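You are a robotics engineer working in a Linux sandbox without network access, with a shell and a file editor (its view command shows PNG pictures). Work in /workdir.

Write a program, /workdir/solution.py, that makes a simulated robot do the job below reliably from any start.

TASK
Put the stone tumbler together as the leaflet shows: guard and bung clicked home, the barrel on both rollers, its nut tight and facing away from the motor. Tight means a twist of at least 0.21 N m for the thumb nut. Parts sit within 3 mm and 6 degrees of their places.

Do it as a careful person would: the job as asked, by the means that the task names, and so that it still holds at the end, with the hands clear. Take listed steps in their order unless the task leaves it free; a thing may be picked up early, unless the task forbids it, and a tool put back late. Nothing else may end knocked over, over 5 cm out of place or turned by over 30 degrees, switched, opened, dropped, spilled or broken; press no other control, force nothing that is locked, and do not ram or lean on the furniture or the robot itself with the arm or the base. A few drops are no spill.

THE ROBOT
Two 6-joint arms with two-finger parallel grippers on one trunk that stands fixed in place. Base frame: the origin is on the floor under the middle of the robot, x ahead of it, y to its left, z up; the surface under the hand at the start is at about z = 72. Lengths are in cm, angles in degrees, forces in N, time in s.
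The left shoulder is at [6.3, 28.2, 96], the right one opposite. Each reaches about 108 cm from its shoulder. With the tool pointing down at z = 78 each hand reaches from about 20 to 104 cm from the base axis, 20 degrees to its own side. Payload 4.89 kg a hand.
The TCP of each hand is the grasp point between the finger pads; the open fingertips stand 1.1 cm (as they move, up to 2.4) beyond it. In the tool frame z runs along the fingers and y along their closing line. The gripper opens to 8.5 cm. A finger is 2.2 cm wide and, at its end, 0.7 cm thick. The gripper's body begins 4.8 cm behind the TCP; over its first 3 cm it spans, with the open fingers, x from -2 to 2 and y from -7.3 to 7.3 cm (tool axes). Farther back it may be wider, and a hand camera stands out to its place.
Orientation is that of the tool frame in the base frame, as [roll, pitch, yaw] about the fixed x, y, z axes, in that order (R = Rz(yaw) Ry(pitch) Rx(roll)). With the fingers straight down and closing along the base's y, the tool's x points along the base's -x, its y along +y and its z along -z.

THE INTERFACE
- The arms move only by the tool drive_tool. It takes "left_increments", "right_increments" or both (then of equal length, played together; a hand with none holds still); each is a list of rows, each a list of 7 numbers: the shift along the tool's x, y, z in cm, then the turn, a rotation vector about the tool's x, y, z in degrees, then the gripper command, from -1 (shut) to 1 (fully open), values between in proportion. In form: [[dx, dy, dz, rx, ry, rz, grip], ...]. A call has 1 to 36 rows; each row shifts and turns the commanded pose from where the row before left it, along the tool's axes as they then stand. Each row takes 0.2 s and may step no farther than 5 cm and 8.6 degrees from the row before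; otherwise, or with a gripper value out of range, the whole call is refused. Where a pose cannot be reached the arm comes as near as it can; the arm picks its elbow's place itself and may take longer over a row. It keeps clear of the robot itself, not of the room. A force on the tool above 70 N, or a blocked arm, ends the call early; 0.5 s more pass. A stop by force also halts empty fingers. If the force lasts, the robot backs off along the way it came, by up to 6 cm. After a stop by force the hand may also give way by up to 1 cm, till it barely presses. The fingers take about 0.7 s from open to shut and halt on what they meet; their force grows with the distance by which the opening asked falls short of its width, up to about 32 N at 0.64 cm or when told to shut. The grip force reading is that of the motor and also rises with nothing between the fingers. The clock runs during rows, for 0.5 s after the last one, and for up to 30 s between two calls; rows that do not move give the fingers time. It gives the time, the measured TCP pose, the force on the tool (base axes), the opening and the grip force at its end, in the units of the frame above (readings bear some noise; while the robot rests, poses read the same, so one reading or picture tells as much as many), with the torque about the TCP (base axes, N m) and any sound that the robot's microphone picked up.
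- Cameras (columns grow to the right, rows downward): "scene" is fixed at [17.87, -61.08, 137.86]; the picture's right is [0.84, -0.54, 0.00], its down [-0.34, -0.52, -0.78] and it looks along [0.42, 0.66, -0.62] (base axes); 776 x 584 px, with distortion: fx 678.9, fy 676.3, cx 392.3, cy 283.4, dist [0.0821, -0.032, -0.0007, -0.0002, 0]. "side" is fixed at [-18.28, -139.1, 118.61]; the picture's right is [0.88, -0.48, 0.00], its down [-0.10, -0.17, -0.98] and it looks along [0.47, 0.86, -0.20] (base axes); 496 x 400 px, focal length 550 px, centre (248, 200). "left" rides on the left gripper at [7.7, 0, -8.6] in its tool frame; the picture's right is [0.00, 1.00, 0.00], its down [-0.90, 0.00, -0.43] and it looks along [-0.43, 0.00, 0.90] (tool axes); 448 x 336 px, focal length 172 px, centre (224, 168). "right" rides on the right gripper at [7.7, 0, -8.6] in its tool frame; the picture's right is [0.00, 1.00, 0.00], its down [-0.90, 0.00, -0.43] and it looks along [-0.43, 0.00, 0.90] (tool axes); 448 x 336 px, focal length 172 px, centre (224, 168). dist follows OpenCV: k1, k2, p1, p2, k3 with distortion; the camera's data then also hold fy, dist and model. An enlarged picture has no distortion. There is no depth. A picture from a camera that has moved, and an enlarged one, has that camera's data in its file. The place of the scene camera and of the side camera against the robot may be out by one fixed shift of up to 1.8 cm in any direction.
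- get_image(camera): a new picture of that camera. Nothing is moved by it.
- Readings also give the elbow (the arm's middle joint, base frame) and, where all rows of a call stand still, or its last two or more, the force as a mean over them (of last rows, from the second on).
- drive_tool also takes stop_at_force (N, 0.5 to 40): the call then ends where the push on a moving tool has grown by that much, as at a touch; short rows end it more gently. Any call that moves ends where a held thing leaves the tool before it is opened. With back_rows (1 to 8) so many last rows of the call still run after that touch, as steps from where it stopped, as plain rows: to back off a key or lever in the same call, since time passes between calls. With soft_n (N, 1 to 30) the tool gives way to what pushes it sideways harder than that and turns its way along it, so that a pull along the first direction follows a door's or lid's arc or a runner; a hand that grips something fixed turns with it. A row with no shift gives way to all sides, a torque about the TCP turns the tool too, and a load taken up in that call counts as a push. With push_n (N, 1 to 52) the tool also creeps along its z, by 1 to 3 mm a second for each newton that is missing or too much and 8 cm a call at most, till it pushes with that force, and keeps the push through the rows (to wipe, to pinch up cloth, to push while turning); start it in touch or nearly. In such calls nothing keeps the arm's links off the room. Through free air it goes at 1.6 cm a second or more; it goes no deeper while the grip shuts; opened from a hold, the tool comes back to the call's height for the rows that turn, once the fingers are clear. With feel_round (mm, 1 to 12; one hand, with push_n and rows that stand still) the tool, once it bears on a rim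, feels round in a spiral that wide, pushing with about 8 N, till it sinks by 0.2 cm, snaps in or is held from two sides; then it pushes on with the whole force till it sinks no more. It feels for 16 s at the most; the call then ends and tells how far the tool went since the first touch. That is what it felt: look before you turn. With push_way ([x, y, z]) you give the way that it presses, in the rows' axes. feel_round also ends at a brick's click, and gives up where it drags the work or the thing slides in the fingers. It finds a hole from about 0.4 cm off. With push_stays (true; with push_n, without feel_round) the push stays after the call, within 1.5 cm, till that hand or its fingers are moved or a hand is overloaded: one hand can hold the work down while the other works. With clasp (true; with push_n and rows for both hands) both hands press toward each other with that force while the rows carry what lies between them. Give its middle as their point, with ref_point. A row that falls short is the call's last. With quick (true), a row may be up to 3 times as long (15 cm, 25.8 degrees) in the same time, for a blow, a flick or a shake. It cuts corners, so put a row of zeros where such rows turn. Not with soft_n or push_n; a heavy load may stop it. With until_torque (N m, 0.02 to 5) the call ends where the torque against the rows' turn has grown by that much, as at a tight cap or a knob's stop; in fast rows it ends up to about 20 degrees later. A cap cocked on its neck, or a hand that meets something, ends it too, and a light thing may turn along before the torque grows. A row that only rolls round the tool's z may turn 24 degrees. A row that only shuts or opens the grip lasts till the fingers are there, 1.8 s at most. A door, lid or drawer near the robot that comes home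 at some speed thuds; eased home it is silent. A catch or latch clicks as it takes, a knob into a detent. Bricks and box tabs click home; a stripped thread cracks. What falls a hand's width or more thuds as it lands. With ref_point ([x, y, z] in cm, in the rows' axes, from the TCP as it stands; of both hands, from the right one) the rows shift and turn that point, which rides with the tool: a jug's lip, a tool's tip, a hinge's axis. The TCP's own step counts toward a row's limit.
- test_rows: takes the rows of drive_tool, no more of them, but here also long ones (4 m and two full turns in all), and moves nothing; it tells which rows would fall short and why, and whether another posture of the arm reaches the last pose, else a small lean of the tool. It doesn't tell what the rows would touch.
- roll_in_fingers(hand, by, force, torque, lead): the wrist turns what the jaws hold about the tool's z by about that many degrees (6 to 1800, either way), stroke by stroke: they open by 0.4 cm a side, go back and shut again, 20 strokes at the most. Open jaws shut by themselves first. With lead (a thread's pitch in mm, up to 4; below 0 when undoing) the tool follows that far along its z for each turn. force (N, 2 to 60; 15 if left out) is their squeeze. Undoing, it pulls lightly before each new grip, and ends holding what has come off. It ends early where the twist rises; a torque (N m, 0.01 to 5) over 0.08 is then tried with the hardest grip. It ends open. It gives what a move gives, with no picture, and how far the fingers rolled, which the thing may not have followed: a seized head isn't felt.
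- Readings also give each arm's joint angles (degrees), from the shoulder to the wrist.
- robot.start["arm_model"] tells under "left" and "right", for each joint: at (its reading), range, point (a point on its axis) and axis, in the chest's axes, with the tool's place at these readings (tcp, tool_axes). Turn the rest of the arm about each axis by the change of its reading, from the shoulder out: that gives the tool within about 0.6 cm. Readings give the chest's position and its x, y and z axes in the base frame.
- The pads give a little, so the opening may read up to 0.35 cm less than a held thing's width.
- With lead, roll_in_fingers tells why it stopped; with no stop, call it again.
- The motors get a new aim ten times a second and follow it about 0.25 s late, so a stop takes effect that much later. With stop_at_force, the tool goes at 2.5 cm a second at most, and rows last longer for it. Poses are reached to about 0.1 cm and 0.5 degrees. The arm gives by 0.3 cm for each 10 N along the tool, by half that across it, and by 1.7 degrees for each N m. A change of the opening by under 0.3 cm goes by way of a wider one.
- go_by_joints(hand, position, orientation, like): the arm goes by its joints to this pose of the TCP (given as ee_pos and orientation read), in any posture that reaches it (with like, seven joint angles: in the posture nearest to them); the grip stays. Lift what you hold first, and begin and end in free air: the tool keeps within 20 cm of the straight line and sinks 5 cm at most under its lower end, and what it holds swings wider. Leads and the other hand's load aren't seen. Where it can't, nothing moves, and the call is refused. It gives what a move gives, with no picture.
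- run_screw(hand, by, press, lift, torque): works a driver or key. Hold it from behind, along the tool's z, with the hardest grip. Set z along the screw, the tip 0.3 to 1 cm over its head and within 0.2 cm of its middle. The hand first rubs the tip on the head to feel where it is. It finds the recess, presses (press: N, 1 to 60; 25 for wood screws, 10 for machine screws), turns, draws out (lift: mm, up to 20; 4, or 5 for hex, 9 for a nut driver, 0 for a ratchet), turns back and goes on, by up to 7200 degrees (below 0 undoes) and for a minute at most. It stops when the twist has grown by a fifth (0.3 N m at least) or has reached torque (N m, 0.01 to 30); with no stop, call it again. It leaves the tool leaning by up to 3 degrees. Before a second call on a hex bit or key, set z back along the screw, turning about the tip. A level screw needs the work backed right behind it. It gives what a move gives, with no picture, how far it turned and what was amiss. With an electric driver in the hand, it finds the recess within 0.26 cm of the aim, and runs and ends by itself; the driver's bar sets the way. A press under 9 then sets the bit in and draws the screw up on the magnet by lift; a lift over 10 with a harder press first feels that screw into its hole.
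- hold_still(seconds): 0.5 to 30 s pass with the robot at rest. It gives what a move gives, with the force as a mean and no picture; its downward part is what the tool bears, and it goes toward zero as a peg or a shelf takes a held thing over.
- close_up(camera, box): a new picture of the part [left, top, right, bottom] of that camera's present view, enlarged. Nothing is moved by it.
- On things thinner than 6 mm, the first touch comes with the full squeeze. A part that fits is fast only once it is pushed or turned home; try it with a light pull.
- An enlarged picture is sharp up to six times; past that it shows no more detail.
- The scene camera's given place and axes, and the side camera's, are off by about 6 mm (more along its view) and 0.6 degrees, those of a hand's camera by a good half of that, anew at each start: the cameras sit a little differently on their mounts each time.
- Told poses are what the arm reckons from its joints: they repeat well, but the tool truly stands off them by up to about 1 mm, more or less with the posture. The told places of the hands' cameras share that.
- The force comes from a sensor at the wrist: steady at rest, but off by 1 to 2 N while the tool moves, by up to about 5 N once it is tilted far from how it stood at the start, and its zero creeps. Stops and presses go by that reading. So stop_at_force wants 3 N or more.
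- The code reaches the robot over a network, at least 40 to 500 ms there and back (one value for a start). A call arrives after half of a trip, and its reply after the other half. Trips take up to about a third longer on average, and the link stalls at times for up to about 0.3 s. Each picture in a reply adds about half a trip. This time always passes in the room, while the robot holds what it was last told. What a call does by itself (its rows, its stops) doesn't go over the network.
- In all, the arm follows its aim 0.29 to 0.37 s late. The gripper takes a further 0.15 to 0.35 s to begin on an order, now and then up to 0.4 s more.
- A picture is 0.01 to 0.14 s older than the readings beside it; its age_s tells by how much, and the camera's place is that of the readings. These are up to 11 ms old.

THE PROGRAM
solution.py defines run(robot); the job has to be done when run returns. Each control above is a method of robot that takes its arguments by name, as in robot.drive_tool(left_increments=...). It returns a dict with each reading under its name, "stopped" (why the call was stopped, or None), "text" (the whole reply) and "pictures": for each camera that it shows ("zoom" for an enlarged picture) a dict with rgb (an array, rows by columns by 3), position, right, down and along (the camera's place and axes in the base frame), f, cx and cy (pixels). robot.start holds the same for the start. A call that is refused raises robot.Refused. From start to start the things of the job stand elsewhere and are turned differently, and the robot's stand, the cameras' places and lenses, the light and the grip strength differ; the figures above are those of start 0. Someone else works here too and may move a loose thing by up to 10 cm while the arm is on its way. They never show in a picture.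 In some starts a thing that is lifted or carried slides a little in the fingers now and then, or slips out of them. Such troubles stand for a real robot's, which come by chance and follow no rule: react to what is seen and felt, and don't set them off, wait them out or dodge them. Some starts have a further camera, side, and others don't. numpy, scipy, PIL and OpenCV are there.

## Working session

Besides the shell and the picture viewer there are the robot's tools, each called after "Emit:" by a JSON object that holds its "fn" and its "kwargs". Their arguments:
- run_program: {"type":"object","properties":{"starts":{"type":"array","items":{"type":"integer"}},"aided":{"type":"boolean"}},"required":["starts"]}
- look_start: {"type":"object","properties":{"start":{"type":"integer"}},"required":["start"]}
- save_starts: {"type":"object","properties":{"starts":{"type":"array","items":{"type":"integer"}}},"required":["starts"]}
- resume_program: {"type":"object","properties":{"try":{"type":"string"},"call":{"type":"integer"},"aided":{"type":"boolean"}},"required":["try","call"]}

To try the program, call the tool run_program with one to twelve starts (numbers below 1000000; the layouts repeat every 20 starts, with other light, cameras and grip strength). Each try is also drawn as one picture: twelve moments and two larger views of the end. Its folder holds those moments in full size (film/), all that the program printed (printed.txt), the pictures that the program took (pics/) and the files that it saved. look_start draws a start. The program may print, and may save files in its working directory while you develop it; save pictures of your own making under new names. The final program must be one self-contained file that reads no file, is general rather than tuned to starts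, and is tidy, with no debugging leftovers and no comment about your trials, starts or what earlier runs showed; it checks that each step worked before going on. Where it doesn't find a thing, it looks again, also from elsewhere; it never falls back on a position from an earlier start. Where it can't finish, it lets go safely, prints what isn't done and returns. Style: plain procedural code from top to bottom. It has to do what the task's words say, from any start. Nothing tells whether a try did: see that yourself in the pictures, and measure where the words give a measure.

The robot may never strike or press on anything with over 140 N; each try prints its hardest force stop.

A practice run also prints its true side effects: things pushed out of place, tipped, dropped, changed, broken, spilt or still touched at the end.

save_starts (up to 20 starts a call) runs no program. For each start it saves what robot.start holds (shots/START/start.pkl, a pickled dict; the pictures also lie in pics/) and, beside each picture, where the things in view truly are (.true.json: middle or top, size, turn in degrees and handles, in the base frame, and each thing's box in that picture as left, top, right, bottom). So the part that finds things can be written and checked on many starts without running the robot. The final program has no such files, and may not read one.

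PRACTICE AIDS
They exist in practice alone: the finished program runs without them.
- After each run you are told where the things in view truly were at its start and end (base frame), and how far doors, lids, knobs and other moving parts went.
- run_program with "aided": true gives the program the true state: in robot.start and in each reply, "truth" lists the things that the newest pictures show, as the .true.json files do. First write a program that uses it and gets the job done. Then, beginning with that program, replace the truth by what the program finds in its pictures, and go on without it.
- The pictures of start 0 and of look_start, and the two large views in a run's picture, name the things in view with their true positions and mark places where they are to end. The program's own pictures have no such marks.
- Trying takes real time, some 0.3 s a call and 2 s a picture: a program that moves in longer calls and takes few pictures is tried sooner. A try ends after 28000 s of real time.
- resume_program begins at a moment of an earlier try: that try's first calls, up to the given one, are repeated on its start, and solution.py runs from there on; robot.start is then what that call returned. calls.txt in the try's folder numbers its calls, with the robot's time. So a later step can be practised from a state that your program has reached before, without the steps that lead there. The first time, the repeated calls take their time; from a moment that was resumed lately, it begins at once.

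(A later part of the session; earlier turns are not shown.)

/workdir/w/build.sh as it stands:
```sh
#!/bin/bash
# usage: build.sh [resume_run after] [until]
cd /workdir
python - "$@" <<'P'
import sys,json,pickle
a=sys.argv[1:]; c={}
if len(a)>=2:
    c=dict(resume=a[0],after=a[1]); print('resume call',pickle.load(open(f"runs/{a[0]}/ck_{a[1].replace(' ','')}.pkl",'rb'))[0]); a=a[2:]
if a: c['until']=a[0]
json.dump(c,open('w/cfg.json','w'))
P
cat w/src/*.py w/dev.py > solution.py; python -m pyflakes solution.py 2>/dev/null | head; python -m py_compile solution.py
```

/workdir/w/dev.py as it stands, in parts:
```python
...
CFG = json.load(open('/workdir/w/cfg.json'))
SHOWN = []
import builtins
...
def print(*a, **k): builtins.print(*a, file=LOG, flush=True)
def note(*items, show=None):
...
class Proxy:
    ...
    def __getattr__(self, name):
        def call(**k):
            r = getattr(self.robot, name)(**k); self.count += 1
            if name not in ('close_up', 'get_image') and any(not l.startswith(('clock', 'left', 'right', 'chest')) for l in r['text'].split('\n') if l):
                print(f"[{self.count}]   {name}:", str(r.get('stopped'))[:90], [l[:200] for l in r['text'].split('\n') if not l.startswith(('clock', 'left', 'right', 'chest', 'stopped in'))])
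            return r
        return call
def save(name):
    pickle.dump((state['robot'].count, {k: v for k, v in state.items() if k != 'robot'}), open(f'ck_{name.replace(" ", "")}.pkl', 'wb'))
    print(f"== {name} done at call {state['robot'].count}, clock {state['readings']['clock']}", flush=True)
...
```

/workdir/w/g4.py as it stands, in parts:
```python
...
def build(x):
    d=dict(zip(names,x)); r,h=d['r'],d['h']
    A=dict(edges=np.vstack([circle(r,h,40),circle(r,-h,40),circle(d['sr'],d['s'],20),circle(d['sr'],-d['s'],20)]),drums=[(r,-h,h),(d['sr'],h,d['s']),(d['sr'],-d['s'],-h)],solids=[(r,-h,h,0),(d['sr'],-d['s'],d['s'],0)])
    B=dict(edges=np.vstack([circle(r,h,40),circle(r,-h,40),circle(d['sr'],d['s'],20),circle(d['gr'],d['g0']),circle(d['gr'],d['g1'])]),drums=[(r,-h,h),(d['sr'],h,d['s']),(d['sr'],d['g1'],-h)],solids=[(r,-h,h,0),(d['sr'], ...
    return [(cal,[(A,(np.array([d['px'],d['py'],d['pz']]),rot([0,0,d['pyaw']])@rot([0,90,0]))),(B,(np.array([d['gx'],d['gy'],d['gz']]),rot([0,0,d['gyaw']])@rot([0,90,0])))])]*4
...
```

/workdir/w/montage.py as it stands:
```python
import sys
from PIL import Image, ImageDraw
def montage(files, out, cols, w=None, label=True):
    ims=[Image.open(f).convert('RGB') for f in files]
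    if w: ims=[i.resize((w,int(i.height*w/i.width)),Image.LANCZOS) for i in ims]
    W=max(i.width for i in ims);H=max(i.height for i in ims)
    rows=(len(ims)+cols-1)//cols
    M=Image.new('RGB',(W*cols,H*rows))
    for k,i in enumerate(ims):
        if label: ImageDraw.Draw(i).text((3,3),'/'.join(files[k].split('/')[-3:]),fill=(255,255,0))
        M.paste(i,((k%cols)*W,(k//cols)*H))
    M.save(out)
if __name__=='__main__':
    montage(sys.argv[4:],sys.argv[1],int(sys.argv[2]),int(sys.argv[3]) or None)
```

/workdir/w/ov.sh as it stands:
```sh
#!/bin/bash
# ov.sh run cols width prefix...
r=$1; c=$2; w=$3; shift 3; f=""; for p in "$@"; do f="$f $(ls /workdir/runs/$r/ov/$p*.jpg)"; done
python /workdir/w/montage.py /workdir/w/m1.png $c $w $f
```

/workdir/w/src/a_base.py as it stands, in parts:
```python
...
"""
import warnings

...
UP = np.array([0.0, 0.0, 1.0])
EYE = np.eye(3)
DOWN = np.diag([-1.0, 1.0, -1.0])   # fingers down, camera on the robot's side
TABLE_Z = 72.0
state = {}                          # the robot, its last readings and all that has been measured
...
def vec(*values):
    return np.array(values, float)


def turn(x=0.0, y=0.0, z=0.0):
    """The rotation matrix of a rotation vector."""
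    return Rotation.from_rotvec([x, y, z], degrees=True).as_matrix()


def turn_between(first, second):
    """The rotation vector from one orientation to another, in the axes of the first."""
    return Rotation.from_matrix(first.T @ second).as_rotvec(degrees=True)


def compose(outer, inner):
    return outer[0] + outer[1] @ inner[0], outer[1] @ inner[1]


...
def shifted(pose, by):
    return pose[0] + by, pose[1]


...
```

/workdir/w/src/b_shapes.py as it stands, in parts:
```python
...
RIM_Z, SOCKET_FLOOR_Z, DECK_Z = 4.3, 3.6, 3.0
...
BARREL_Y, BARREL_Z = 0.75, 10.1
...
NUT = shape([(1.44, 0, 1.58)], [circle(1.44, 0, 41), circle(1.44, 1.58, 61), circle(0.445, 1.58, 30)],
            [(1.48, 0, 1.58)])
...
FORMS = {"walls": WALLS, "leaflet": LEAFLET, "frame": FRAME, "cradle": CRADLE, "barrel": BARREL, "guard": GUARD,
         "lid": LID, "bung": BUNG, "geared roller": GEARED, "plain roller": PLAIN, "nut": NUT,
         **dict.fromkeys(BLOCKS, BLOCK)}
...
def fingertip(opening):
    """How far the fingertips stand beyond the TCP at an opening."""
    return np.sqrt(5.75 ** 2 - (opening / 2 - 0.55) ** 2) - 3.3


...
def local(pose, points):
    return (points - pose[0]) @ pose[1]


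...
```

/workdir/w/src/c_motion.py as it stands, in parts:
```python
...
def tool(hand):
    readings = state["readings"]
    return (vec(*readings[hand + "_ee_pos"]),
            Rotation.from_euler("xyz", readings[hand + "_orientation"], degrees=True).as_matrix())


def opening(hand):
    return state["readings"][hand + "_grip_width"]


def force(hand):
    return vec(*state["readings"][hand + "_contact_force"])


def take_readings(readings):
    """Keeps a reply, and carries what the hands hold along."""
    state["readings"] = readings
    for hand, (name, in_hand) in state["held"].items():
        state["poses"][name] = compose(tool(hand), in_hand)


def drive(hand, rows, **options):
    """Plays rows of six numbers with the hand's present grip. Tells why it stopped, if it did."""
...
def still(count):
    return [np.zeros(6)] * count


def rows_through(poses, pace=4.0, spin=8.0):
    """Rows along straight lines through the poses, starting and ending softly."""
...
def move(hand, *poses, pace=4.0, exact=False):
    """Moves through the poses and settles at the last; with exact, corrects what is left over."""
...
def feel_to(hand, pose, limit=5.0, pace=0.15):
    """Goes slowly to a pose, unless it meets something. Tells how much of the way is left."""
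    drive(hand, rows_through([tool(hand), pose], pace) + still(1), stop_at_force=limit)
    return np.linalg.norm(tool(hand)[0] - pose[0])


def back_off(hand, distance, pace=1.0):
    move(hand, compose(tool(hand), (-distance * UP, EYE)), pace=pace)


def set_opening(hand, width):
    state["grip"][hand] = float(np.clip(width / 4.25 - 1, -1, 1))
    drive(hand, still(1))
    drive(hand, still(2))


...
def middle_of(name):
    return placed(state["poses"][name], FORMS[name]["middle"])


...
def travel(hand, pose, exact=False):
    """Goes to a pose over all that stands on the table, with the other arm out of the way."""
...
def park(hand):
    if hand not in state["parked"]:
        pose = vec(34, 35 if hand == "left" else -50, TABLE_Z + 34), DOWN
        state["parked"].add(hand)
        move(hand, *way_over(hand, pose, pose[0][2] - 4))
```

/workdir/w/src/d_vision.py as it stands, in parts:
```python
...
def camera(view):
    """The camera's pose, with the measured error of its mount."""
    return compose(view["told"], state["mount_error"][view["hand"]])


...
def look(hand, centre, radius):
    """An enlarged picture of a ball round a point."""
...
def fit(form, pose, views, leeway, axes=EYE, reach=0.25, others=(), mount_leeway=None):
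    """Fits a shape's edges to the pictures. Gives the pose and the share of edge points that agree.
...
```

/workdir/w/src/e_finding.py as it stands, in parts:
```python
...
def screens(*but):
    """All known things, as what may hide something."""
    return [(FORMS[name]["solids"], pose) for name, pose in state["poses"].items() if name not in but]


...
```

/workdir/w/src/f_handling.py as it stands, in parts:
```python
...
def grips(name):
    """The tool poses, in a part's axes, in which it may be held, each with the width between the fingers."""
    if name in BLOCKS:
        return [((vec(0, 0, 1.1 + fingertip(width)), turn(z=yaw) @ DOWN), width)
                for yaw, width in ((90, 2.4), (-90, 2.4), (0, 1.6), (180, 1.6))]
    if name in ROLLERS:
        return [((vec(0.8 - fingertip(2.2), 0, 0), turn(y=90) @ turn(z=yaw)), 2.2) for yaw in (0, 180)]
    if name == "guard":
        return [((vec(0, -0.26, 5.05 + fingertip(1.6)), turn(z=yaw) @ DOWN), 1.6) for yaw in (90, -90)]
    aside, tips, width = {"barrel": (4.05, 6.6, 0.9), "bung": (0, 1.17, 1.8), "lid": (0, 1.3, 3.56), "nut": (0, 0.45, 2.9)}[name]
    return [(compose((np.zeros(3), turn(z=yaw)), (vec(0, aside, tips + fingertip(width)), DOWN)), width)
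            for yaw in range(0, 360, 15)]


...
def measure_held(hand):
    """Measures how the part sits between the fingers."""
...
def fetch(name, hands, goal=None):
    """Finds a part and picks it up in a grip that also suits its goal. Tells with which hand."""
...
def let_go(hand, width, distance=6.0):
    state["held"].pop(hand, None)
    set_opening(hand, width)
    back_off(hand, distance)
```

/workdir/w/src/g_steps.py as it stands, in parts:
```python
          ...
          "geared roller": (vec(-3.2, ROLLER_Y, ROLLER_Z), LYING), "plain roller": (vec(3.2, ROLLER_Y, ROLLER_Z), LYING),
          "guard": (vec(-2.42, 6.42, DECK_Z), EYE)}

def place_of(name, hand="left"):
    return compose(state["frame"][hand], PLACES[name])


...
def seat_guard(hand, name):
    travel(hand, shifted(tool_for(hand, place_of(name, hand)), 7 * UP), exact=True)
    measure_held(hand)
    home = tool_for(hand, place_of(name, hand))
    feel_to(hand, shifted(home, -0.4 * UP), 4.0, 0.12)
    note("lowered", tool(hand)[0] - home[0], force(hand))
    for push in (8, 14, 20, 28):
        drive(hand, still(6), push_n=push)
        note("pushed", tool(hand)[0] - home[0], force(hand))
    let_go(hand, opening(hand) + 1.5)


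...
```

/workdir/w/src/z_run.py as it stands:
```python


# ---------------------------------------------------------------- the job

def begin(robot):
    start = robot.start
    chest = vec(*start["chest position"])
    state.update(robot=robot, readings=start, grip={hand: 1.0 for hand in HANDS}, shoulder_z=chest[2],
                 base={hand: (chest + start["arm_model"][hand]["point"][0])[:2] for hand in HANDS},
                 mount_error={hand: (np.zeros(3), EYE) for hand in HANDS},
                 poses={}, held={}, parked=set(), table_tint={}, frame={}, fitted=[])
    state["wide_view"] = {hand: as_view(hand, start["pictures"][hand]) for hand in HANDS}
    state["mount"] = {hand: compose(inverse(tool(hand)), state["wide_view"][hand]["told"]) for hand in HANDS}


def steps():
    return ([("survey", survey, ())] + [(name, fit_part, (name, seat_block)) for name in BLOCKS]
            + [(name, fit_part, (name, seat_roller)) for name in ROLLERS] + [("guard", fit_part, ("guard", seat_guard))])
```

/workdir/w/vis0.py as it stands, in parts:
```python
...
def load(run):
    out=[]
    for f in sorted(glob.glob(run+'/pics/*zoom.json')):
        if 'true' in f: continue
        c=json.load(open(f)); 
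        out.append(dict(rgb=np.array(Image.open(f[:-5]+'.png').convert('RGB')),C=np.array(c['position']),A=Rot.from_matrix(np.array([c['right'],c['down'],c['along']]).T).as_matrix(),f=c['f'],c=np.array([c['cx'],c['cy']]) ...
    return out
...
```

View /workdir/w/m1.png

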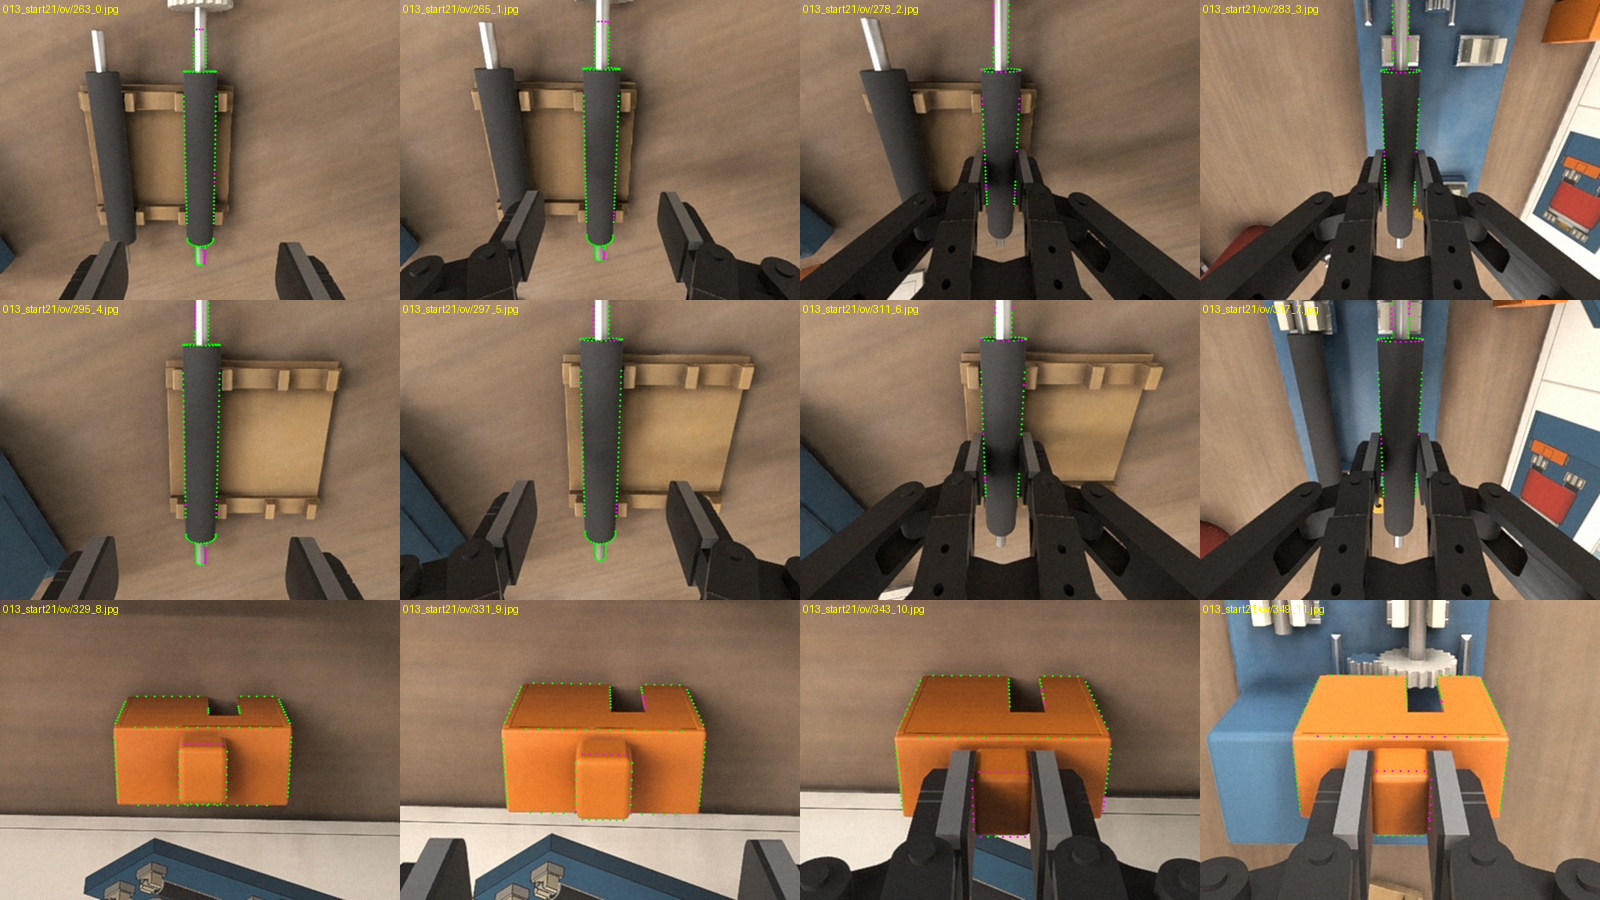

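```bash
cd /workdir
python - <<'E'
p='/workdir/w/src/f_handling.py'; s=open(p).read()
s=s.replace('"barrel": (4.05, 6.6, 0.9)','"barrel": (-4.05, 6.4, 0.9)')
open(p,'w').write(s)
p='/workdir/w/src/g_steps.py'; s=open(p).read()
s=s.replace('''          "guard": (vec(-2.42, 6.42, DECK_Z), EYE)}''','''          "guard": (vec(-2.42, 6.42, DECK_Z), EYE), "barrel": (vec(0, BARREL_Y, BARREL_Z), turn(x=90))}''')
s=s.replace('''    for push in (8, 14, 20, 28):''','''    for push in (12,):''')
open(p,'w').write(s)
p='/workdir/w/src/z_run.py'; s=open(p).read()
s=s.replace('''[("guard", fit_part, ("guard", seat_guard))])''','''[("guard", fit_part, ("guard", seat_guard))]
            + [("barrel", fit_barrel, ()), ("bung", fit_bung, ()), ("lid", fit_lid, ()), ("nut", fit_nut, ())])''')
open(p,'w').write(s)
E
cat > w/src/h_level.py <<'E'


# ---------------------------------------------------------------- the parts that go on from the side

LEVEL = np.array([[0.0, 1, 0], [0, 0, 1], [1, 0, 0]])       # fingers toward the motor, camera up
ALONG_BARREL = {"bung": 9.2, "lid": 9.4, "nut": 11.9}       # how far their undersides end from the barrel's bottom


def turning_place():
    """Where the right hand turns between down and level: high up and well to the right of the frame."""
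    frame = state["frame"]["right"][0]
    return vec(frame[0] - 3, min(frame[1] - 24, -20), TABLE_Z + 23)


def level_tool(point):
    """The level tool pose that has the held part's underside at a point."""
    rotation = state["frame"]["right"][1] @ LEVEL
    return point - rotation @ state["held"]["right"][1][0], rotation


def go_level(pose):
    """Turns the right hand level and lowers it to a pose."""
    travel("right", (turning_place(), DOWN))
    move("right", (turning_place(), pose[1]), pace=3.0)
    move("right", (vec(*pose[0][:2], turning_place()[2]), pose[1]), pose, pace=2.5, exact=True)
    state["parked"].add("right")


def leave_level():
    position, rotation = tool("right")
    move("right", (vec(*position[:2], turning_place()[2]), rotation), (turning_place(), rotation))
    move("right", (turning_place(), DOWN))
    state["parked"].discard("right")


def sight_barrel(name="barrel"):
    """Measures the barrel on the rollers with the right camera."""
    view = look("right", middle_of(name), FORMS[name]["radius"] + 0.3)
    pose, share = fit(FORMS[name], state["poses"][name], [view], [0.3, 0.3, 0.3, 0, 0, 0], others=screens(name), reach=0.4)
    note("sight", name, local(state["frame"]["right"], pose[0]), share, show=(FORMS[name], pose, view))
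    if share > 0.6:
        state["poses"][name] = pose


def fit_barrel():
    fetch("barrel", ["right"])
    place = place_of("barrel", "right")
    go_level(shifted(level_tool(place[0]), 2.5 * UP))
    measure_held("right")
    home = level_tool(place[0])
    move("right", shifted(home, 1.0 * UP), exact=True)
    feel_to("right", shifted(home, -0.4 * UP), 3.5, 0.08)
    note("lowered", tool("right")[0] - home[0], force("right"))
    let_go("right", 2.6, 9)
    state["poses"]["barrel"] = place
    sight_barrel()
    leave_level()


def hold_barrel():
    """Presses the barrel on the rollers with the left hand's spread fingers."""
    frame = state["frame"]["left"]
    pose = compose(frame, (vec(0, BARREL_Y - 3.5, BARREL_Z + 3.35 + fingertip(6.0)), turn(z=-90) @ DOWN))
    set_opening("left", 6.0)
    travel("left", shifted(pose, 0.8 * UP), exact=True)
    drive("left", still(10), push_n=20, push_stays=True)
    note("holding", tool("left")[0] - pose[0], force("left"), opening("left"))


def release_barrel():
    back_off("left", 5, 0.5)
    park("left")


def on_barrel(name):
    return compose(state["poses"]["barrel"], (ALONG_BARREL[name] * UP, EYE))


def ahead(pose, distance):
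    return compose(pose, (distance * UP, EYE))


def fit_bung():
    fetch("bung", ["right"])
    go_level(ahead(level_tool(on_barrel("bung")[0]), -9))
    hold_barrel()
    measure_held("right")
    sight_barrel()
    home = level_tool(on_barrel("bung")[0])
    move("right", ahead(home, -1.3), exact=True)
    zero = force("right")
    feel_to("right", ahead(home, 0.4), 4.0, 0.08)
    note("entered", local(home, tool("right")[0]), force("right") - zero, force("left"))
    for push in (8, 14, 20):
        drive("right", still(6), push_n=push)
        note("pushed", local(home, tool("right")[0]), force("right") - zero, force("left"))
    let_go("right", 4.0, 5)
    state["poses"]["bung"] = on_barrel("bung")
    sight_barrel("bung")
    sight_barrel()
    release_barrel()
    leave_level()


def fit_lid():
    fetch("lid", ["right"])
    goal = ahead(state["poses"]["bung"], ALONG_BARREL["lid"] - ALONG_BARREL["bung"])
    go_level(ahead(level_tool(goal[0]), -9))
    hold_barrel()
    measure_held("right")
    home = level_tool(goal[0])
    move("right", ahead(home, -3.0), exact=True)
    zero = force("right")
    feel_to("right", ahead(home, 0.6), 4.0, 0.08)
    note("entered", local(home, tool("right")[0]), force("right") - zero, force("left"))
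    if local(home, tool("right")[0])[2] < -0.35:
        drive("right", still(5), push_n=10, feel_round=3)
        note("felt", local(home, tool("right")[0]), force("right") - zero, force("left"))
    let_go("right", 5.5, 5)
    state["poses"]["lid"] = goal
    sight_barrel("lid")
    release_barrel()
    leave_level()


def fit_nut():
    fetch("nut", ["right"])
    goal = ahead(state["poses"]["bung"], ALONG_BARREL["nut"] - ALONG_BARREL["bung"])
    go_level(ahead(level_tool(goal[0]), -5))
    hold_barrel()
    measure_held("right")
    home = level_tool(goal[0])
    move("right", ahead(home, -1.5), exact=True)
    zero = force("right")
    feel_to("right", ahead(home, 0.3), 3.5, 0.06)
    note("entered", local(home, tool("right")[0]), force("right") - zero, force("left"))
    save("nut on")
    for _ in range(2):
        take_readings(state["robot"].roll_in_fingers(hand="right", by=720, force=20, torque=0.3, lead=1.25))
        note("rolled", local(home, tool("right")[0]), turn_between(home[1], tool("right")[1]), force("right") - zero, force("left"), state["readings"]["right_moment"])
        note("", show=(NUT, goal, look("right", goal[0], 5)))
    let_go("right", 5.5, 5)
    state["poses"]["nut"] = goal
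    sight_barrel("nut")
    release_barrel()
    leave_level()
E
sed -i 's/^import warnings$/import warnings/; s/^HANDS = /warnings.filterwarnings("ignore", "Gimbal lock")\n\nHANDS = /' w/src/a_base.py; w/build.sh 013_start21 guard
```

```text
resume call 359
```

Emit:
{"fn": "resume_program", "kwargs": {"try": "013_start21", "call": 359}}

```text
start 21: the program ran to its end; ended at 852 s after 91 calls; force stops 0; side effects: none; picture: runs/014_start21/film.png
truly, at the start (base frame, cm): bearing block middle [37.6, 13.7, 73.4], turned 71.0 degrees; bearing block middle [60.5, -17.8, 73.4], turned 135.0 degrees; bearing block middle [31.1, 15.7, 73.4], turned -168.0 degrees; bearing block middle [28.0, -2.0, 73.4], turned -109.0 degrees; geared roller middle [59.3, 40.4, 74.5], turned -111.0 degrees; plain roller middle [58.1, 34.0, 74.5], turned -111.0 degrees; tumbler barrel middle [29.3, -21.6, 77.0], turned -172.0 degrees; barrel lid middle [53.4, -32.0, 73.2], turned -114.0 degrees; gear guard middle [69.4, 13.4, 75.3], turned -179.0 degrees; rubber bung middle [41.3, -22.8, 73.7], turned 87.0 degrees; thumb nut middle [57.1, -12.8, 72.8], turned 143.0 degrees; roller cradle middle [59.3, 37.1, 73.2], turned -111.0 degrees; tumbler frame middle [56.5, 6.3, 76.7], turned -90.0 degrees; leaflet middle [82.9, 4.0, 85.3], turned -90.0 degrees
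truly, at the end (base frame, cm): bearing block middle [59.8, 9.5, 76.9], turned -90.0 degrees; bearing block middle [53.3, -5.5, 76.9], turned 90.0 degrees; bearing block middle [53.3, 9.5, 76.9], turned 90.0 degrees; bearing block middle [59.8, -5.5, 76.9], turned 90.0 degrees; geared roller middle [53.2, 3.2, 77.6], turned -180.0 degrees; plain roller middle [59.8, 2.0, 77.6], turned -180.0 degrees; tumbler barrel middle [56.5, 2.2, 82.1], turned 0.0 degrees; barrel lid middle [53.4, -32.0, 73.2], turned -114.0 degrees; gear guard middle [54.1, 12.6, 78.3], turned -90.0 degrees; rubber bung middle [56.5, -3.8, 82.1], turned 0.0 degrees; thumb nut middle [57.1, -12.8, 72.8], turned 143.0 degrees; tumbler frame middle [56.5, 6.2, 76.7], turned -90.0 degrees; leaflet middle [82.9, 4.0, 85.3], turned -90.0 degrees; roller cradle middle [59.3, 37.1, 73.2], turned -110.0 degrees
truly, parts that move: sample mailer left inner wall turns from 90 (shut) to 0 (open) degrees: 0 at the start, 0 to 0 on the way, 0 at the end; sample mailer left wall top turns from 90 (shut) to 0 (open) degrees: 0 at the start, 0 to 0 on the way, 0 at the end
FAILED <run_path>.Trouble: the left arm was stopped: stopped in row 6 (left hand): the held thing left the tool; the commanded pose is now the measured one
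```

```bash
cd /workdir; r=$(ls runs | tail -1); cut -c1-260 runs/$r/log.txt | head -70; w/ov.sh $r 6 300 ""
```

```text
[364] match barrel [ 29.27 -21.57  72.11] 0.00 0.55 0.91
[366] match barrel [ 29.34 -21.57  72.1 ] 0.00 0.54 0.80
[379] gripped barrel 1.04 0.90 [-0.3 -0.4  0. ] 27.20
[380] held barrel [-0.07 -0.11  0.  ] 0.88 free [-0.02 -0.11  0.06] [ 0.1   0.41 -0.  ] 0.94
[388] held barrel [0.1  0.15 0.  ] 0.90 free [0.14 0.16 0.06] [-0.01  0.36  0.  ] 0.97
[393]   drive_tool: stopped in row 18 (right hand): the force on the tool changed by as much as was asked; the []
[393] lowered [ 0.05 -0.06 -0.09] [-3.   4.3 -2.2]
[398] sight barrel [0.11 0.8  9.99] 0.93
== barrel done at call 400, clock 767.1
[404] match bung [ 41.22 -22.79  72.13] 0.00 0.50 0.90
[406] match bung [ 41.28 -22.78  72.12] 0.00 0.52 0.83
[419] gripped bung 1.80 1.80 [-0.4  0.   0.2] 26.60
[420] held bung [ 0.   -0.09  0.  ] 0.84 free [-0.07 -0.09  0.07] [-0.01  0.35  0.  ] 0.93
[434] holding [ 0.04 -0.01 -0.51] [-3.7  1.4 19.6] 6.32
[435] held bung [0.08 0.17 0.  ] 0.77 free [0.05 0.18 0.1 ] [-0.02  0.19  0.  ] 0.93
[436] sight barrel [0.23 0.78 9.95] 0.92
[441]   drive_tool: stopped in row 18 (right hand): the force on the tool changed by as much as was asked; the []
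[441] entered [-0.01 -0.01 -0.29] [ 0.  -2.2 -0.3] [-3.9  1.9 19.5]
[442]   drive_tool: None ['heard: snap']
[442] pushed [-0.03 -0.04 -0.07] [-1.8 -9.3 -1.6] [-4.   5.  19.9]
[443] pushed [-0.04 -0.02  0.07] [ -2.6 -14.2  -1.4] [-4.2  7.9 19.3]
[444] pushed [-0.01 -0.    0.2 ] [ -2.7 -20.5  -1.5] [-4.3 11.4 19.4]
[448] sight bung [ 0.17 -8.35  9.93] 0.98
[449] sight barrel [0.2  0.79 9.91] 0.92
[450]   drive_tool: stopped in row 6 (left hand): the held thing left the tool; the commanded pose is now the  []
Traceback (most recent call last):
  File "solution.py", line 1196, in run
    step(*args); save(name)
    ~~~~^^^^^^^
  File "solution.py", line 1083, in fit_bung
    release_barrel()
    ~~~~~~~~~~~~~~^^
  File "solution.py", line 1053, in release_barrel
    back_off("left", 5, 0.5)
    ~~~~~~~~^^^^^^^^^^^^^^^^
  File "solution.py", line 321, in back_off
    move(hand, compose(tool(hand), (-distance * UP, EYE)), pace=pace)
    ~~~~^^^^^^^^^^^^^^^^^^^^^^^^^^^^^^^^^^^^^^^^^^^^^^^^^^^^^^^^^^^^^
  File "solution.py", line 304, in move
    raise Trouble(f"the {hand} arm was stopped: {stopped}")
<run_path>.Trouble: the left arm was stopped: stopped in row 6 (left hand): the held thing left the tool; the commanded pose is now the measured one
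```

View /workdir/w/m1.png

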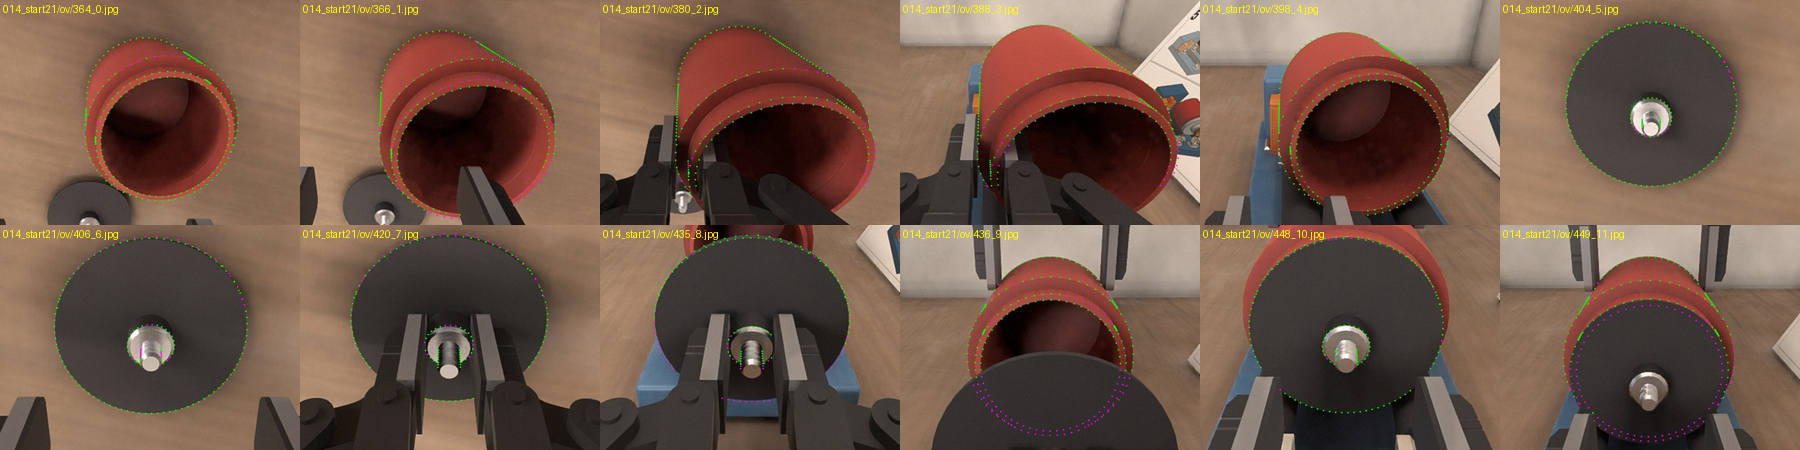

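```bash
cd /workdir; python - <<'E'
p='/workdir/w/src/h_level.py'; s=open(p).read()
s=s.replace('''    back_off("left", 5, 0.5)
''','''    drive("left", rows_through([tool("left"), ahead(tool("left"), -0.8)], 0.2) + still(1))
    let_go("left", 8.5, 5)
''')
s=s.replace('for push in (8, 14, 20):','for push in (11,):')
open(p,'w').write(s)
p='/workdir/w/dev.py'; s=open(p).read()
s=s.replace('''            return r
''','''            for t in r.get('truth', []):
                key = t['name']
                if key in ('tumbler barrel', 'geared roller', 'plain roller', 'rubber bung', 'barrel lid', 'thumb nut', 'gear guard', 'tumbler frame'):
                    val = t['centre'], t['yaw'], t['tilt']
                    if TRUE.get(key) != val: print('      truth', key, *val)
                    TRUE[key] = val
            return r
''').replace("SHOWN = []","SHOWN = []; TRUE = {}")
open(p,'w').write(s)
E
w/build.sh 014_start21 barrel
```

```text
resume call 400
```

Emit:
{"fn": "resume_program", "kwargs": {"try": "014_start21", "call": 400, "aided": true}}

```text
start 21: the program ran to its end; ended at 1177 s after 162 calls; force stops 0; side effects: none; picture: runs/015_start21/film.png
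truly, at the start (base frame, cm): bearing block middle [37.6, 13.7, 73.4], turned 71.0 degrees; bearing block middle [60.5, -17.8, 73.4], turned 135.0 degrees; bearing block middle [31.1, 15.7, 73.4], turned -168.0 degrees; bearing block middle [28.0, -2.0, 73.4], turned -109.0 degrees; geared roller middle [59.3, 40.4, 74.5], turned -111.0 degrees; plain roller middle [58.1, 34.0, 74.5], turned -111.0 degrees; tumbler barrel middle [29.3, -21.6, 77.0], turned -172.0 degrees; barrel lid middle [53.4, -32.0, 73.2], turned -114.0 degrees; gear guard middle [69.4, 13.4, 75.3], turned -179.0 degrees; rubber bung middle [41.3, -22.8, 73.7], turned 87.0 degrees; thumb nut middle [57.1, -12.8, 72.8], turned 143.0 degrees; roller cradle middle [59.3, 37.1, 73.2], turned -111.0 degrees; tumbler frame middle [56.5, 6.3, 76.7], turned -90.0 degrees; leaflet middle [82.9, 4.0, 85.3], turned -90.0 degrees
truly, at the end (base frame, cm): bearing block middle [59.8, 9.5, 76.9], turned -90.0 degrees; bearing block middle [53.3, -5.5, 76.9], turned 90.0 degrees; bearing block middle [53.3, 9.5, 76.9], turned 90.0 degrees; bearing block middle [59.8, -5.5, 76.9], turned 90.0 degrees; geared roller middle [53.2, 3.1, 77.6], turned -180.0 degrees; plain roller middle [59.9, 2.0, 77.6], turned -180.0 degrees; tumbler barrel middle [56.5, 2.1, 82.0], turned -1.0 degrees; barrel lid middle [56.5, -3.6, 82.0], turned 180.0 degrees; gear guard middle [54.1, 12.6, 78.3], turned -90.0 degrees; rubber bung middle [56.5, -3.9, 82.0], turned 0.0 degrees; thumb nut middle [56.5, -5.9, 82.0], turned 0.0 degrees; tumbler frame middle [56.5, 6.2, 76.7], turned -90.0 degrees; leaflet middle [82.9, 4.0, 85.3], turned -90.0 degrees; roller cradle middle [59.3, 37.1, 73.2], turned -110.0 degrees
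truly, parts that move: sample mailer left inner wall turns from 90 (shut) to 0 (open) degrees: 0 at the start, 0 to 0 on the way, 0 at the end; sample mailer left wall top turns from 90 (shut) to 0 (open) degrees: 0 at the start, 0 to 0 on the way, 0 at the end
```

```bash
cd /workdir; r=$(ls runs | tail -1); cut -c1-330 runs/$r/log.txt | head -80; w/ov.sh $r 6 300 4[6-9] 5
```

```text
      truth geared roller [53.2, 3.2, 77.6] -180.0 90
      truth plain roller [59.7, 2.0, 77.6] 180.0 90
      truth tumbler barrel [56.4, 2.1, 82.1] 0.0 90
      truth barrel lid [53.4, -32.0, 73.2] -114.0 0
      truth gear guard [54.1, 12.6, 78.3] -90.0 0
      truth rubber bung [41.3, -22.8, 73.7] 87.0 0
      truth thumb nut [57.1, -12.8, 72.8] 143.0 0
      truth tumbler frame [56.5, 6.2, 76.7] -90.0 0
[404] match bung [ 41.23 -22.79  72.13] 0.00 0.48 0.92
[406] match bung [ 41.27 -22.79  72.12] 0.00 0.50 0.83
      truth rubber bung [41.3, -22.9, 73.8] 87.0 0
      truth rubber bung [41.3, -22.9, 73.7] 87.0 0
[419] gripped bung 1.80 1.80 [-0.4  0.   0.1] 27.10
[420] held bung [ 0.01 -0.04  0.  ] 0.81 free [-0.07 -0.05  0.08] [-0.01  0.35  0.  ] 0.93
      truth rubber bung [41.2, -22.9, 76.8] 87.0 0
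      truth rubber bung [53.4, -20.2, 93.1] 72.0 0
      truth rubber bung [53.4, -18.1, 95.0] 0.0 90
      truth rubber bung [56.7, -12.8, 82.2] 0.0 90
      truth rubber bung [56.6, -12.7, 82.1] 0.0 90
      truth rubber bung [56.6, -12.7, 82.1] 0.0 91
      truth rubber bung [56.7, -12.7, 82.2] 0.0 90
      truth rubber bung [56.7, -12.8, 82.2] 0.0 90
      truth rubber bung [56.7, -12.7, 82.2] 0.0 90
      truth geared roller [53.2, 3.1, 77.6] -180.0 90
      truth plain roller [59.8, 2.0, 77.6] 180.0 90
      truth tumbler barrel [56.5, 2.1, 82.0] 0.0 90
      truth rubber bung [56.6, -12.7, 82.2] 0.0 90
[434] holding [-0.01 -0.07 -0.5 ] [-1.2  0.6 19.5] 6.28
[435] held bung [0.04 0.16 0.  ] 0.86 free [0.01 0.16 0.08] [ 0.02  0.2  -0.  ] 0.95
[436] sight barrel [0.18 0.77 9.95] 0.92
      truth rubber bung [56.6, -5.1, 82.1] 0.0 90
      truth rubber bung [56.5, -5.0, 82.1] 0.0 90
      truth rubber bung [56.5, -5.1, 82.0] 0.0 90
      truth rubber bung [56.6, -5.1, 82.1] 0.0 90
[441]   drive_tool: stopped in row 18 (right hand): the force on the tool changed by as much as was asked; the []
      truth rubber bung [56.5, -4.0, 82.1] 0.0 90
[441] entered [ 0.04  0.04 -0.21] [ 0.4 -1.1  0. ] [-1.2  0.7 18.8]
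[442]   drive_tool: None ['heard: snap']
      truth geared roller [53.2, 3.2, 77.6] -180.0 90
      truth plain roller [59.8, 2.1, 77.6] 180.0 90
      truth tumbler barrel [56.5, 2.2, 82.0] 1.0 90
      truth rubber bung [56.5, -3.7, 82.1] 0.0 90
[442] pushed [0.   0.   0.05] [ -1.8 -13.7   0. ] [-1.3  5.7 19. ]
      truth geared roller [53.2, 3.3, 77.6] -180.0 90
      truth tumbler barrel [56.5, 2.2, 82.0] 0.0 90
      truth rubber bung [56.5, -3.7, 82.0] 0.0 90
      truth geared roller [53.2, 3.2, 77.6] -180.0 90
      truth geared roller [53.2, 3.2, 77.6] 180.0 90
      truth plain roller [59.8, 2.1, 77.6] -180.0 90
      truth rubber bung [56.5, -3.8, 82.0] 0.0 90
      truth plain roller [59.8, 2.0, 77.6] -180.0 90
[446] sight bung [ 0.19 -8.38  9.94] 0.95
      truth geared roller [53.2, 3.2, 77.6] -180.0 90
[447] sight barrel [0.22 0.78 9.92] 0.90
      truth plain roller [59.8, 2.0, 77.6] 180.0 90
      truth tumbler barrel [56.5, 2.2, 82.1] 0.0 90
      truth rubber bung [56.5, -3.8, 82.1] 0.0 90
      truth geared roller [53.2, 3.2, 77.6] 180.0 90
      truth plain roller [59.8, 2.0, 77.6] -180.0 90
== bung done at call 454, clock 866.8
[458] match lid [ 53.42 -31.95  72.13] 0.00 0.56 0.90
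[460] match lid [ 53.46 -31.98  72.11] 0.00 0.52 0.87
      truth barrel lid [53.4, -32.1, 73.3] -114.0 0
[473] gripped lid 3.56 3.56 [ 0.2 -0.7  1. ] 27.30
[474] held lid [-0.04 -0.03  0.  ] 0.83 free [-0.04 -0.03  0.02] [ 0.01  0.54 -0.  ] 0.85
      truth barrel lid [53.4, -32.1, 76.3] -114.0 0
      truth barrel lid [53.3, -20.1, 92.6] -115.0 0
      truth barrel lid [53.4, -17.6, 95.1] -179.0 90
      truth barrel lid [56.7, -12.4, 82.2] -180.0 90
      truth barrel lid [56.7, -12.4, 82.1] -180.0 90
      truth barrel lid [56.8, -12.5, 82.2] -179.0 90
      truth barrel lid [56.7, -12.4, 82.2] -180.0 90
      truth geared roller [53.2, 3.1, 77.6] -180.0 90
      truth plain roller [59.9, 2.0, 77.6] 180.0 90
      truth tumbler barrel [56.5, 2.1, 82.0] 0.0 90
      truth rubber bung [56.5, -3.9, 82.0] 0.0 90
[488] holding [ 0.03 -0.02 -0.56] [-3.8  1.3 19.6] 6.36
[489] held lid [0.15 0.13 0.  ] 0.82 free [0.12 0.13 0.08] [-0.03  0.05  0.  ] 0.87
      truth barrel lid [56.6, -6.4, 82.0] -180.0 90
      truth barrel lid [56.6, -6.4, 82.0] -179.0 90
```

View /workdir/w/m1.png

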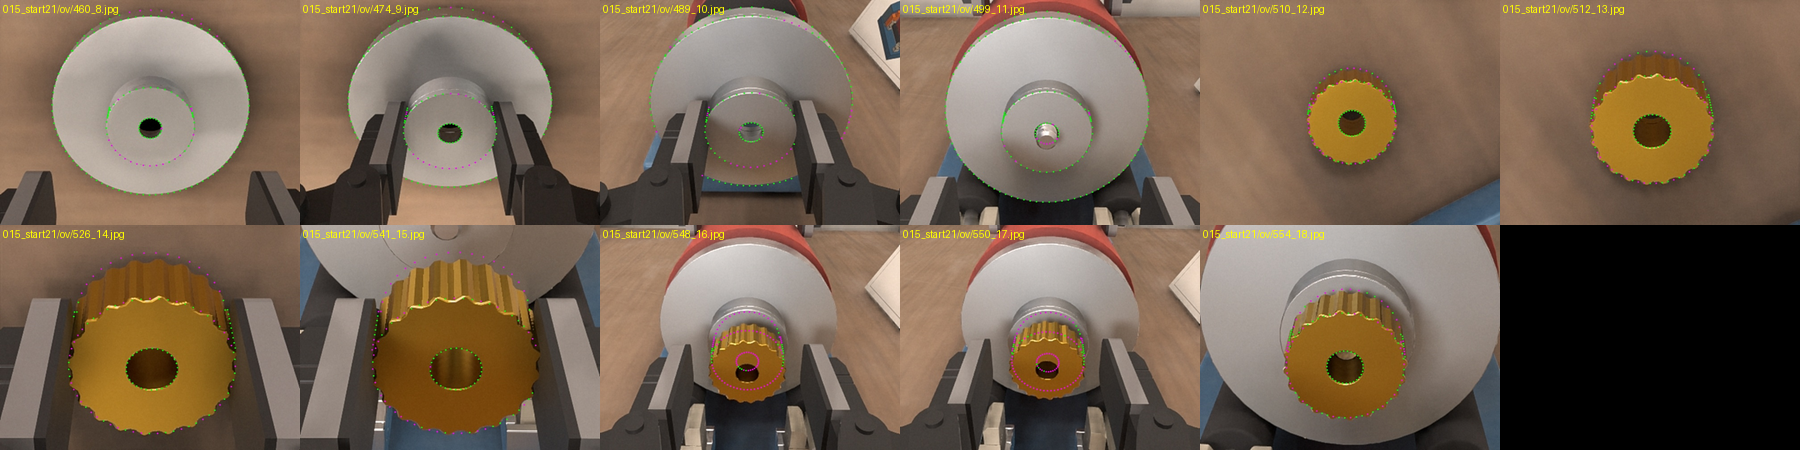

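```bash
cd /workdir; r=$(ls runs | tail -1); tail -n +81 runs/$r/log.txt | grep -v "truth .*roller" | cut -c1-400; cat runs/$r/calls.txt | grep -B1 -A1 roll_in
```

```text
      truth barrel lid [56.5, -6.4, 82.0] -180.0 90
      truth barrel lid [56.6, -6.5, 82.0] -180.0 90
      truth barrel lid [56.6, -3.7, 82.0] -180.0 90
[495]   drive_tool: stopped in row 5 (right hand): the force on the tool changed by as much as was asked; the  []
      truth barrel lid [56.6, -3.6, 82.0] -180.0 90
[495] entered [-0.    0.02 -0.2 ] [ 0.4 -0.7 -0.5] [-4.4  0.8 20.7]
      truth barrel lid [56.5, -3.6, 81.9] 180.0 90
[499] sight lid [ 0.19 -8.7   9.84] 0.96
      truth tumbler barrel [56.5, 2.1, 82.1] 0.0 90
      truth barrel lid [56.5, -3.6, 82.0] 180.0 90
      truth rubber bung [56.5, -3.9, 82.1] 0.0 90
== lid done at call 506, clock 970.0
[510] match nut [ 57.08 -12.71  72.14] 0.00 0.36 0.88
[512] match nut [ 57.09 -12.71  72.14] 0.00 0.36 0.84
      truth thumb nut [57.1, -12.8, 72.8] 142.0 0
[525] gripped nut 2.96 2.90 [-0.1 -0.5  1.2] 26.00
[526] held nut [-0.02 -0.05  0.  ] 0.84 free [-0.04 -0.05  0.03] [-0.01  0.12  0.  ] 0.85
      truth thumb nut [57.1, -12.8, 75.8] 142.0 0
      truth thumb nut [53.4, -20.0, 92.8] 82.0 0
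      truth thumb nut [53.5, -17.9, 95.1] 1.0 90
      truth thumb nut [56.8, -10.4, 82.1] 1.0 90
      truth thumb nut [56.7, -10.5, 82.1] 0.0 90
      truth thumb nut [56.8, -10.5, 82.1] 1.0 90
      truth tumbler barrel [56.5, 2.1, 82.0] 0.0 90
      truth barrel lid [56.5, -3.6, 81.9] 180.0 90
      truth rubber bung [56.5, -3.9, 82.0] 0.0 90
      truth thumb nut [56.7, -10.5, 82.1] 1.0 90
[540] holding [ 0.02 -0.01 -0.61] [-4.5 -0.6 18.7] 6.36
[541] held nut [0.07 0.19 0.  ] 0.80 free [0.02 0.19 0.07] [0.01 0.12 0.  ] 0.84
      truth thumb nut [56.6, -6.9, 82.1] 0.0 90
      truth thumb nut [56.5, -7.0, 82.1] 1.0 90
      truth thumb nut [56.6, -7.0, 82.0] 0.0 90
      truth thumb nut [56.6, -6.9, 82.0] 1.0 90
[546]   drive_tool: stopped in row 12 (right hand): the force on the tool changed by as much as was asked; the []
      truth tumbler barrel [56.5, 2.1, 82.0] 1.0 90
      truth thumb nut [56.5, -6.4, 82.0] 0.0 90
[546] entered [ 0.02 -0.   -0.96] [ 0.3  0.2 -1.2] [-5.1 -0.2 20.9]
== nut on done at call 546, clock 1040.2
[547]   roll_in_fingers: None ['fingers rolled: 720.0', 'strokes: 6']
      truth tumbler barrel [56.5, 2.0, 82.0] 0.0 90
      truth barrel lid [56.5, -3.7, 81.9] 180.0 90
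      truth thumb nut [56.5, -6.2, 82.0] 0.0 90
[547] rolled [-0.02 -0.   -0.73] [ 0.64  0.   -0.7 ] [-0.1  0.7  0.6] [-5.1 -0.4 20.1] [0.28, -0.06, -0.51]
[548] 
[549]   roll_in_fingers: None ['fingers rolled: 720.0', 'strokes: 6']
      truth barrel lid [56.6, -3.7, 81.9] 180.0 90
      truth rubber bung [56.6, -3.9, 82.0] 0.0 90
      truth thumb nut [56.6, -5.9, 82.0] 0.0 90
[549] rolled [ 0.12  0.02 -0.5 ] [ 2.04  0.01 -1.2 ] [ 0.  -0.1  0.6] [-4.5 -0.2 19.6] [0.3, -0.05, -0.47]
[550] 
      truth tumbler barrel [56.6, 2.0, 82.0] 0.0 90
[554] sight nut [  0.18 -11.23   9.79] 0.82
      truth tumbler barrel [56.6, 2.1, 82.0] 0.0 90
      truth barrel lid [56.6, -3.6, 82.0] 180.0 90
      truth tumbler barrel [56.5, 2.1, 82.0] -1.0 90
      truth barrel lid [56.5, -3.6, 82.0] 180.0 90
      truth rubber bung [56.5, -3.9, 82.0] 0.0 90
      truth thumb nut [56.5, -5.9, 82.0] 0.0 90
== nut done at call 562, clock 1177.4
546 1040.2 s drive_tool
547 1094.5 s roll_in_fingers
548 1094.6 s close_up
549 1148.9 s roll_in_fingers
550 1149.0 s close_up
```

```bash
cd /workdir; cat > w/e3.py <<'E'

def run(robot):
    count, saved = pickle.load(open("/workdir/runs/015_start21/ck_nuton.pkl", 'rb'))
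    state.update(saved); state['robot'] = Proxy(robot, count)
    home = level_tool(ahead(state["poses"]["bung"], ALONG_BARREL["nut"] - ALONG_BARREL["bung"])[0])
    state["held"].clear()
    def mom(): return tool("right")[1].T @ vec(*state["readings"]["right_moment"])
    for i in range(8):
        take_readings(state["robot"].roll_in_fingers(hand="right", by=720, force=20, torque=0.3, lead=1.25))
        note("rolled", local(home, tool("right")[0]), turn_between(home[1], tool("right")[1]), force("left"), mom(), opening("right"))
        print({k: v for k, v in state["readings"].items() if k not in saved["readings"] and k != "truth"})
        state["grip"]["right"] = opening("right") / 4.25 - 1
        move("right", ahead(home, local(home, tool("right")[0])[2]), exact=True)
        if state["readings"].get("fingers rolled", 0) and False: break
        if i >= 3: break
    base = tool("right")
    for limit in (0.15, 0.25, 0.35, 0.5):
        set_opening("right", 4.0)
        move("right", (base[0], base[1] @ turn(z=-30)))
        drive("right", still(3)); m0 = mom()
        set_opening("right", 0); note("shut", mom() - m0)
        for k in range(3):
            s = drive("right", [vec(0, 0, 0, 0, 0, 1.0)] * 25 + still(2), until_torque=limit)
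            note("stroke", limit, turn_between(base[1], tool("right")[1]), mom() - m0, force("left"), state["readings"]["left_moment"])
            drive("right", still(4)); note("  rest", mom() - m0)
            if s: break
E
cat w/src/*.py w/dev.py w/e3.py > solution.py
```

```text
(no output)
```

Emit:
{"fn": "resume_program", "kwargs": {"try": "015_start21", "call": 546, "aided": true}}

```text
start 21: the program ran to its end; ended at 1324 s after 53 calls; force stops 0; side effects: tb barrel is still touched; tb nut is still touched; picture: runs/016_start21/film.png
truly, at the start (base frame, cm): bearing block middle [37.6, 13.7, 73.4], turned 71.0 degrees; bearing block middle [60.5, -17.8, 73.4], turned 135.0 degrees; bearing block middle [31.1, 15.7, 73.4], turned -168.0 degrees; bearing block middle [28.0, -2.0, 73.4], turned -109.0 degrees; geared roller middle [59.3, 40.4, 74.5], turned -111.0 degrees; plain roller middle [58.1, 34.0, 74.5], turned -111.0 degrees; tumbler barrel middle [29.3, -21.6, 77.0], turned -172.0 degrees; barrel lid middle [53.4, -32.0, 73.2], turned -114.0 degrees; gear guard middle [69.4, 13.4, 75.3], turned -179.0 degrees; rubber bung middle [41.3, -22.8, 73.7], turned 87.0 degrees; thumb nut middle [57.1, -12.8, 72.8], turned 143.0 degrees; roller cradle middle [59.3, 37.1, 73.2], turned -111.0 degrees; tumbler frame middle [56.5, 6.3, 76.7], turned -90.0 degrees; leaflet middle [82.9, 4.0, 85.3], turned -90.0 degrees
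truly, at the end (base frame, cm): bearing block middle [59.8, 9.5, 76.9], turned -90.0 degrees; bearing block middle [53.3, -5.5, 76.9], turned 90.0 degrees; bearing block middle [53.3, 9.5, 76.9], turned 90.0 degrees; bearing block middle [59.8, -5.5, 76.9], turned 90.0 degrees; geared roller middle [53.2, 3.1, 77.6], turned -180.0 degrees; plain roller middle [59.9, 2.0, 77.6], turned 180.0 degrees; tumbler barrel middle [56.6, 2.0, 82.0], turned 0.0 degrees; barrel lid middle [56.6, -3.6, 81.9], turned -180.0 degrees; gear guard middle [54.2, 12.6, 78.3], turned -90.0 degrees; rubber bung middle [56.6, -3.9, 82.0], turned 0.0 degrees; thumb nut middle [56.6, -5.7, 82.0], turned 0.0 degrees; tumbler frame middle [56.6, 6.2, 76.7], turned -90.0 degrees; leaflet middle [82.9, 4.0, 85.3], turned -90.0 degrees; roller cradle middle [59.3, 37.1, 73.2], turned -110.0 degrees
```

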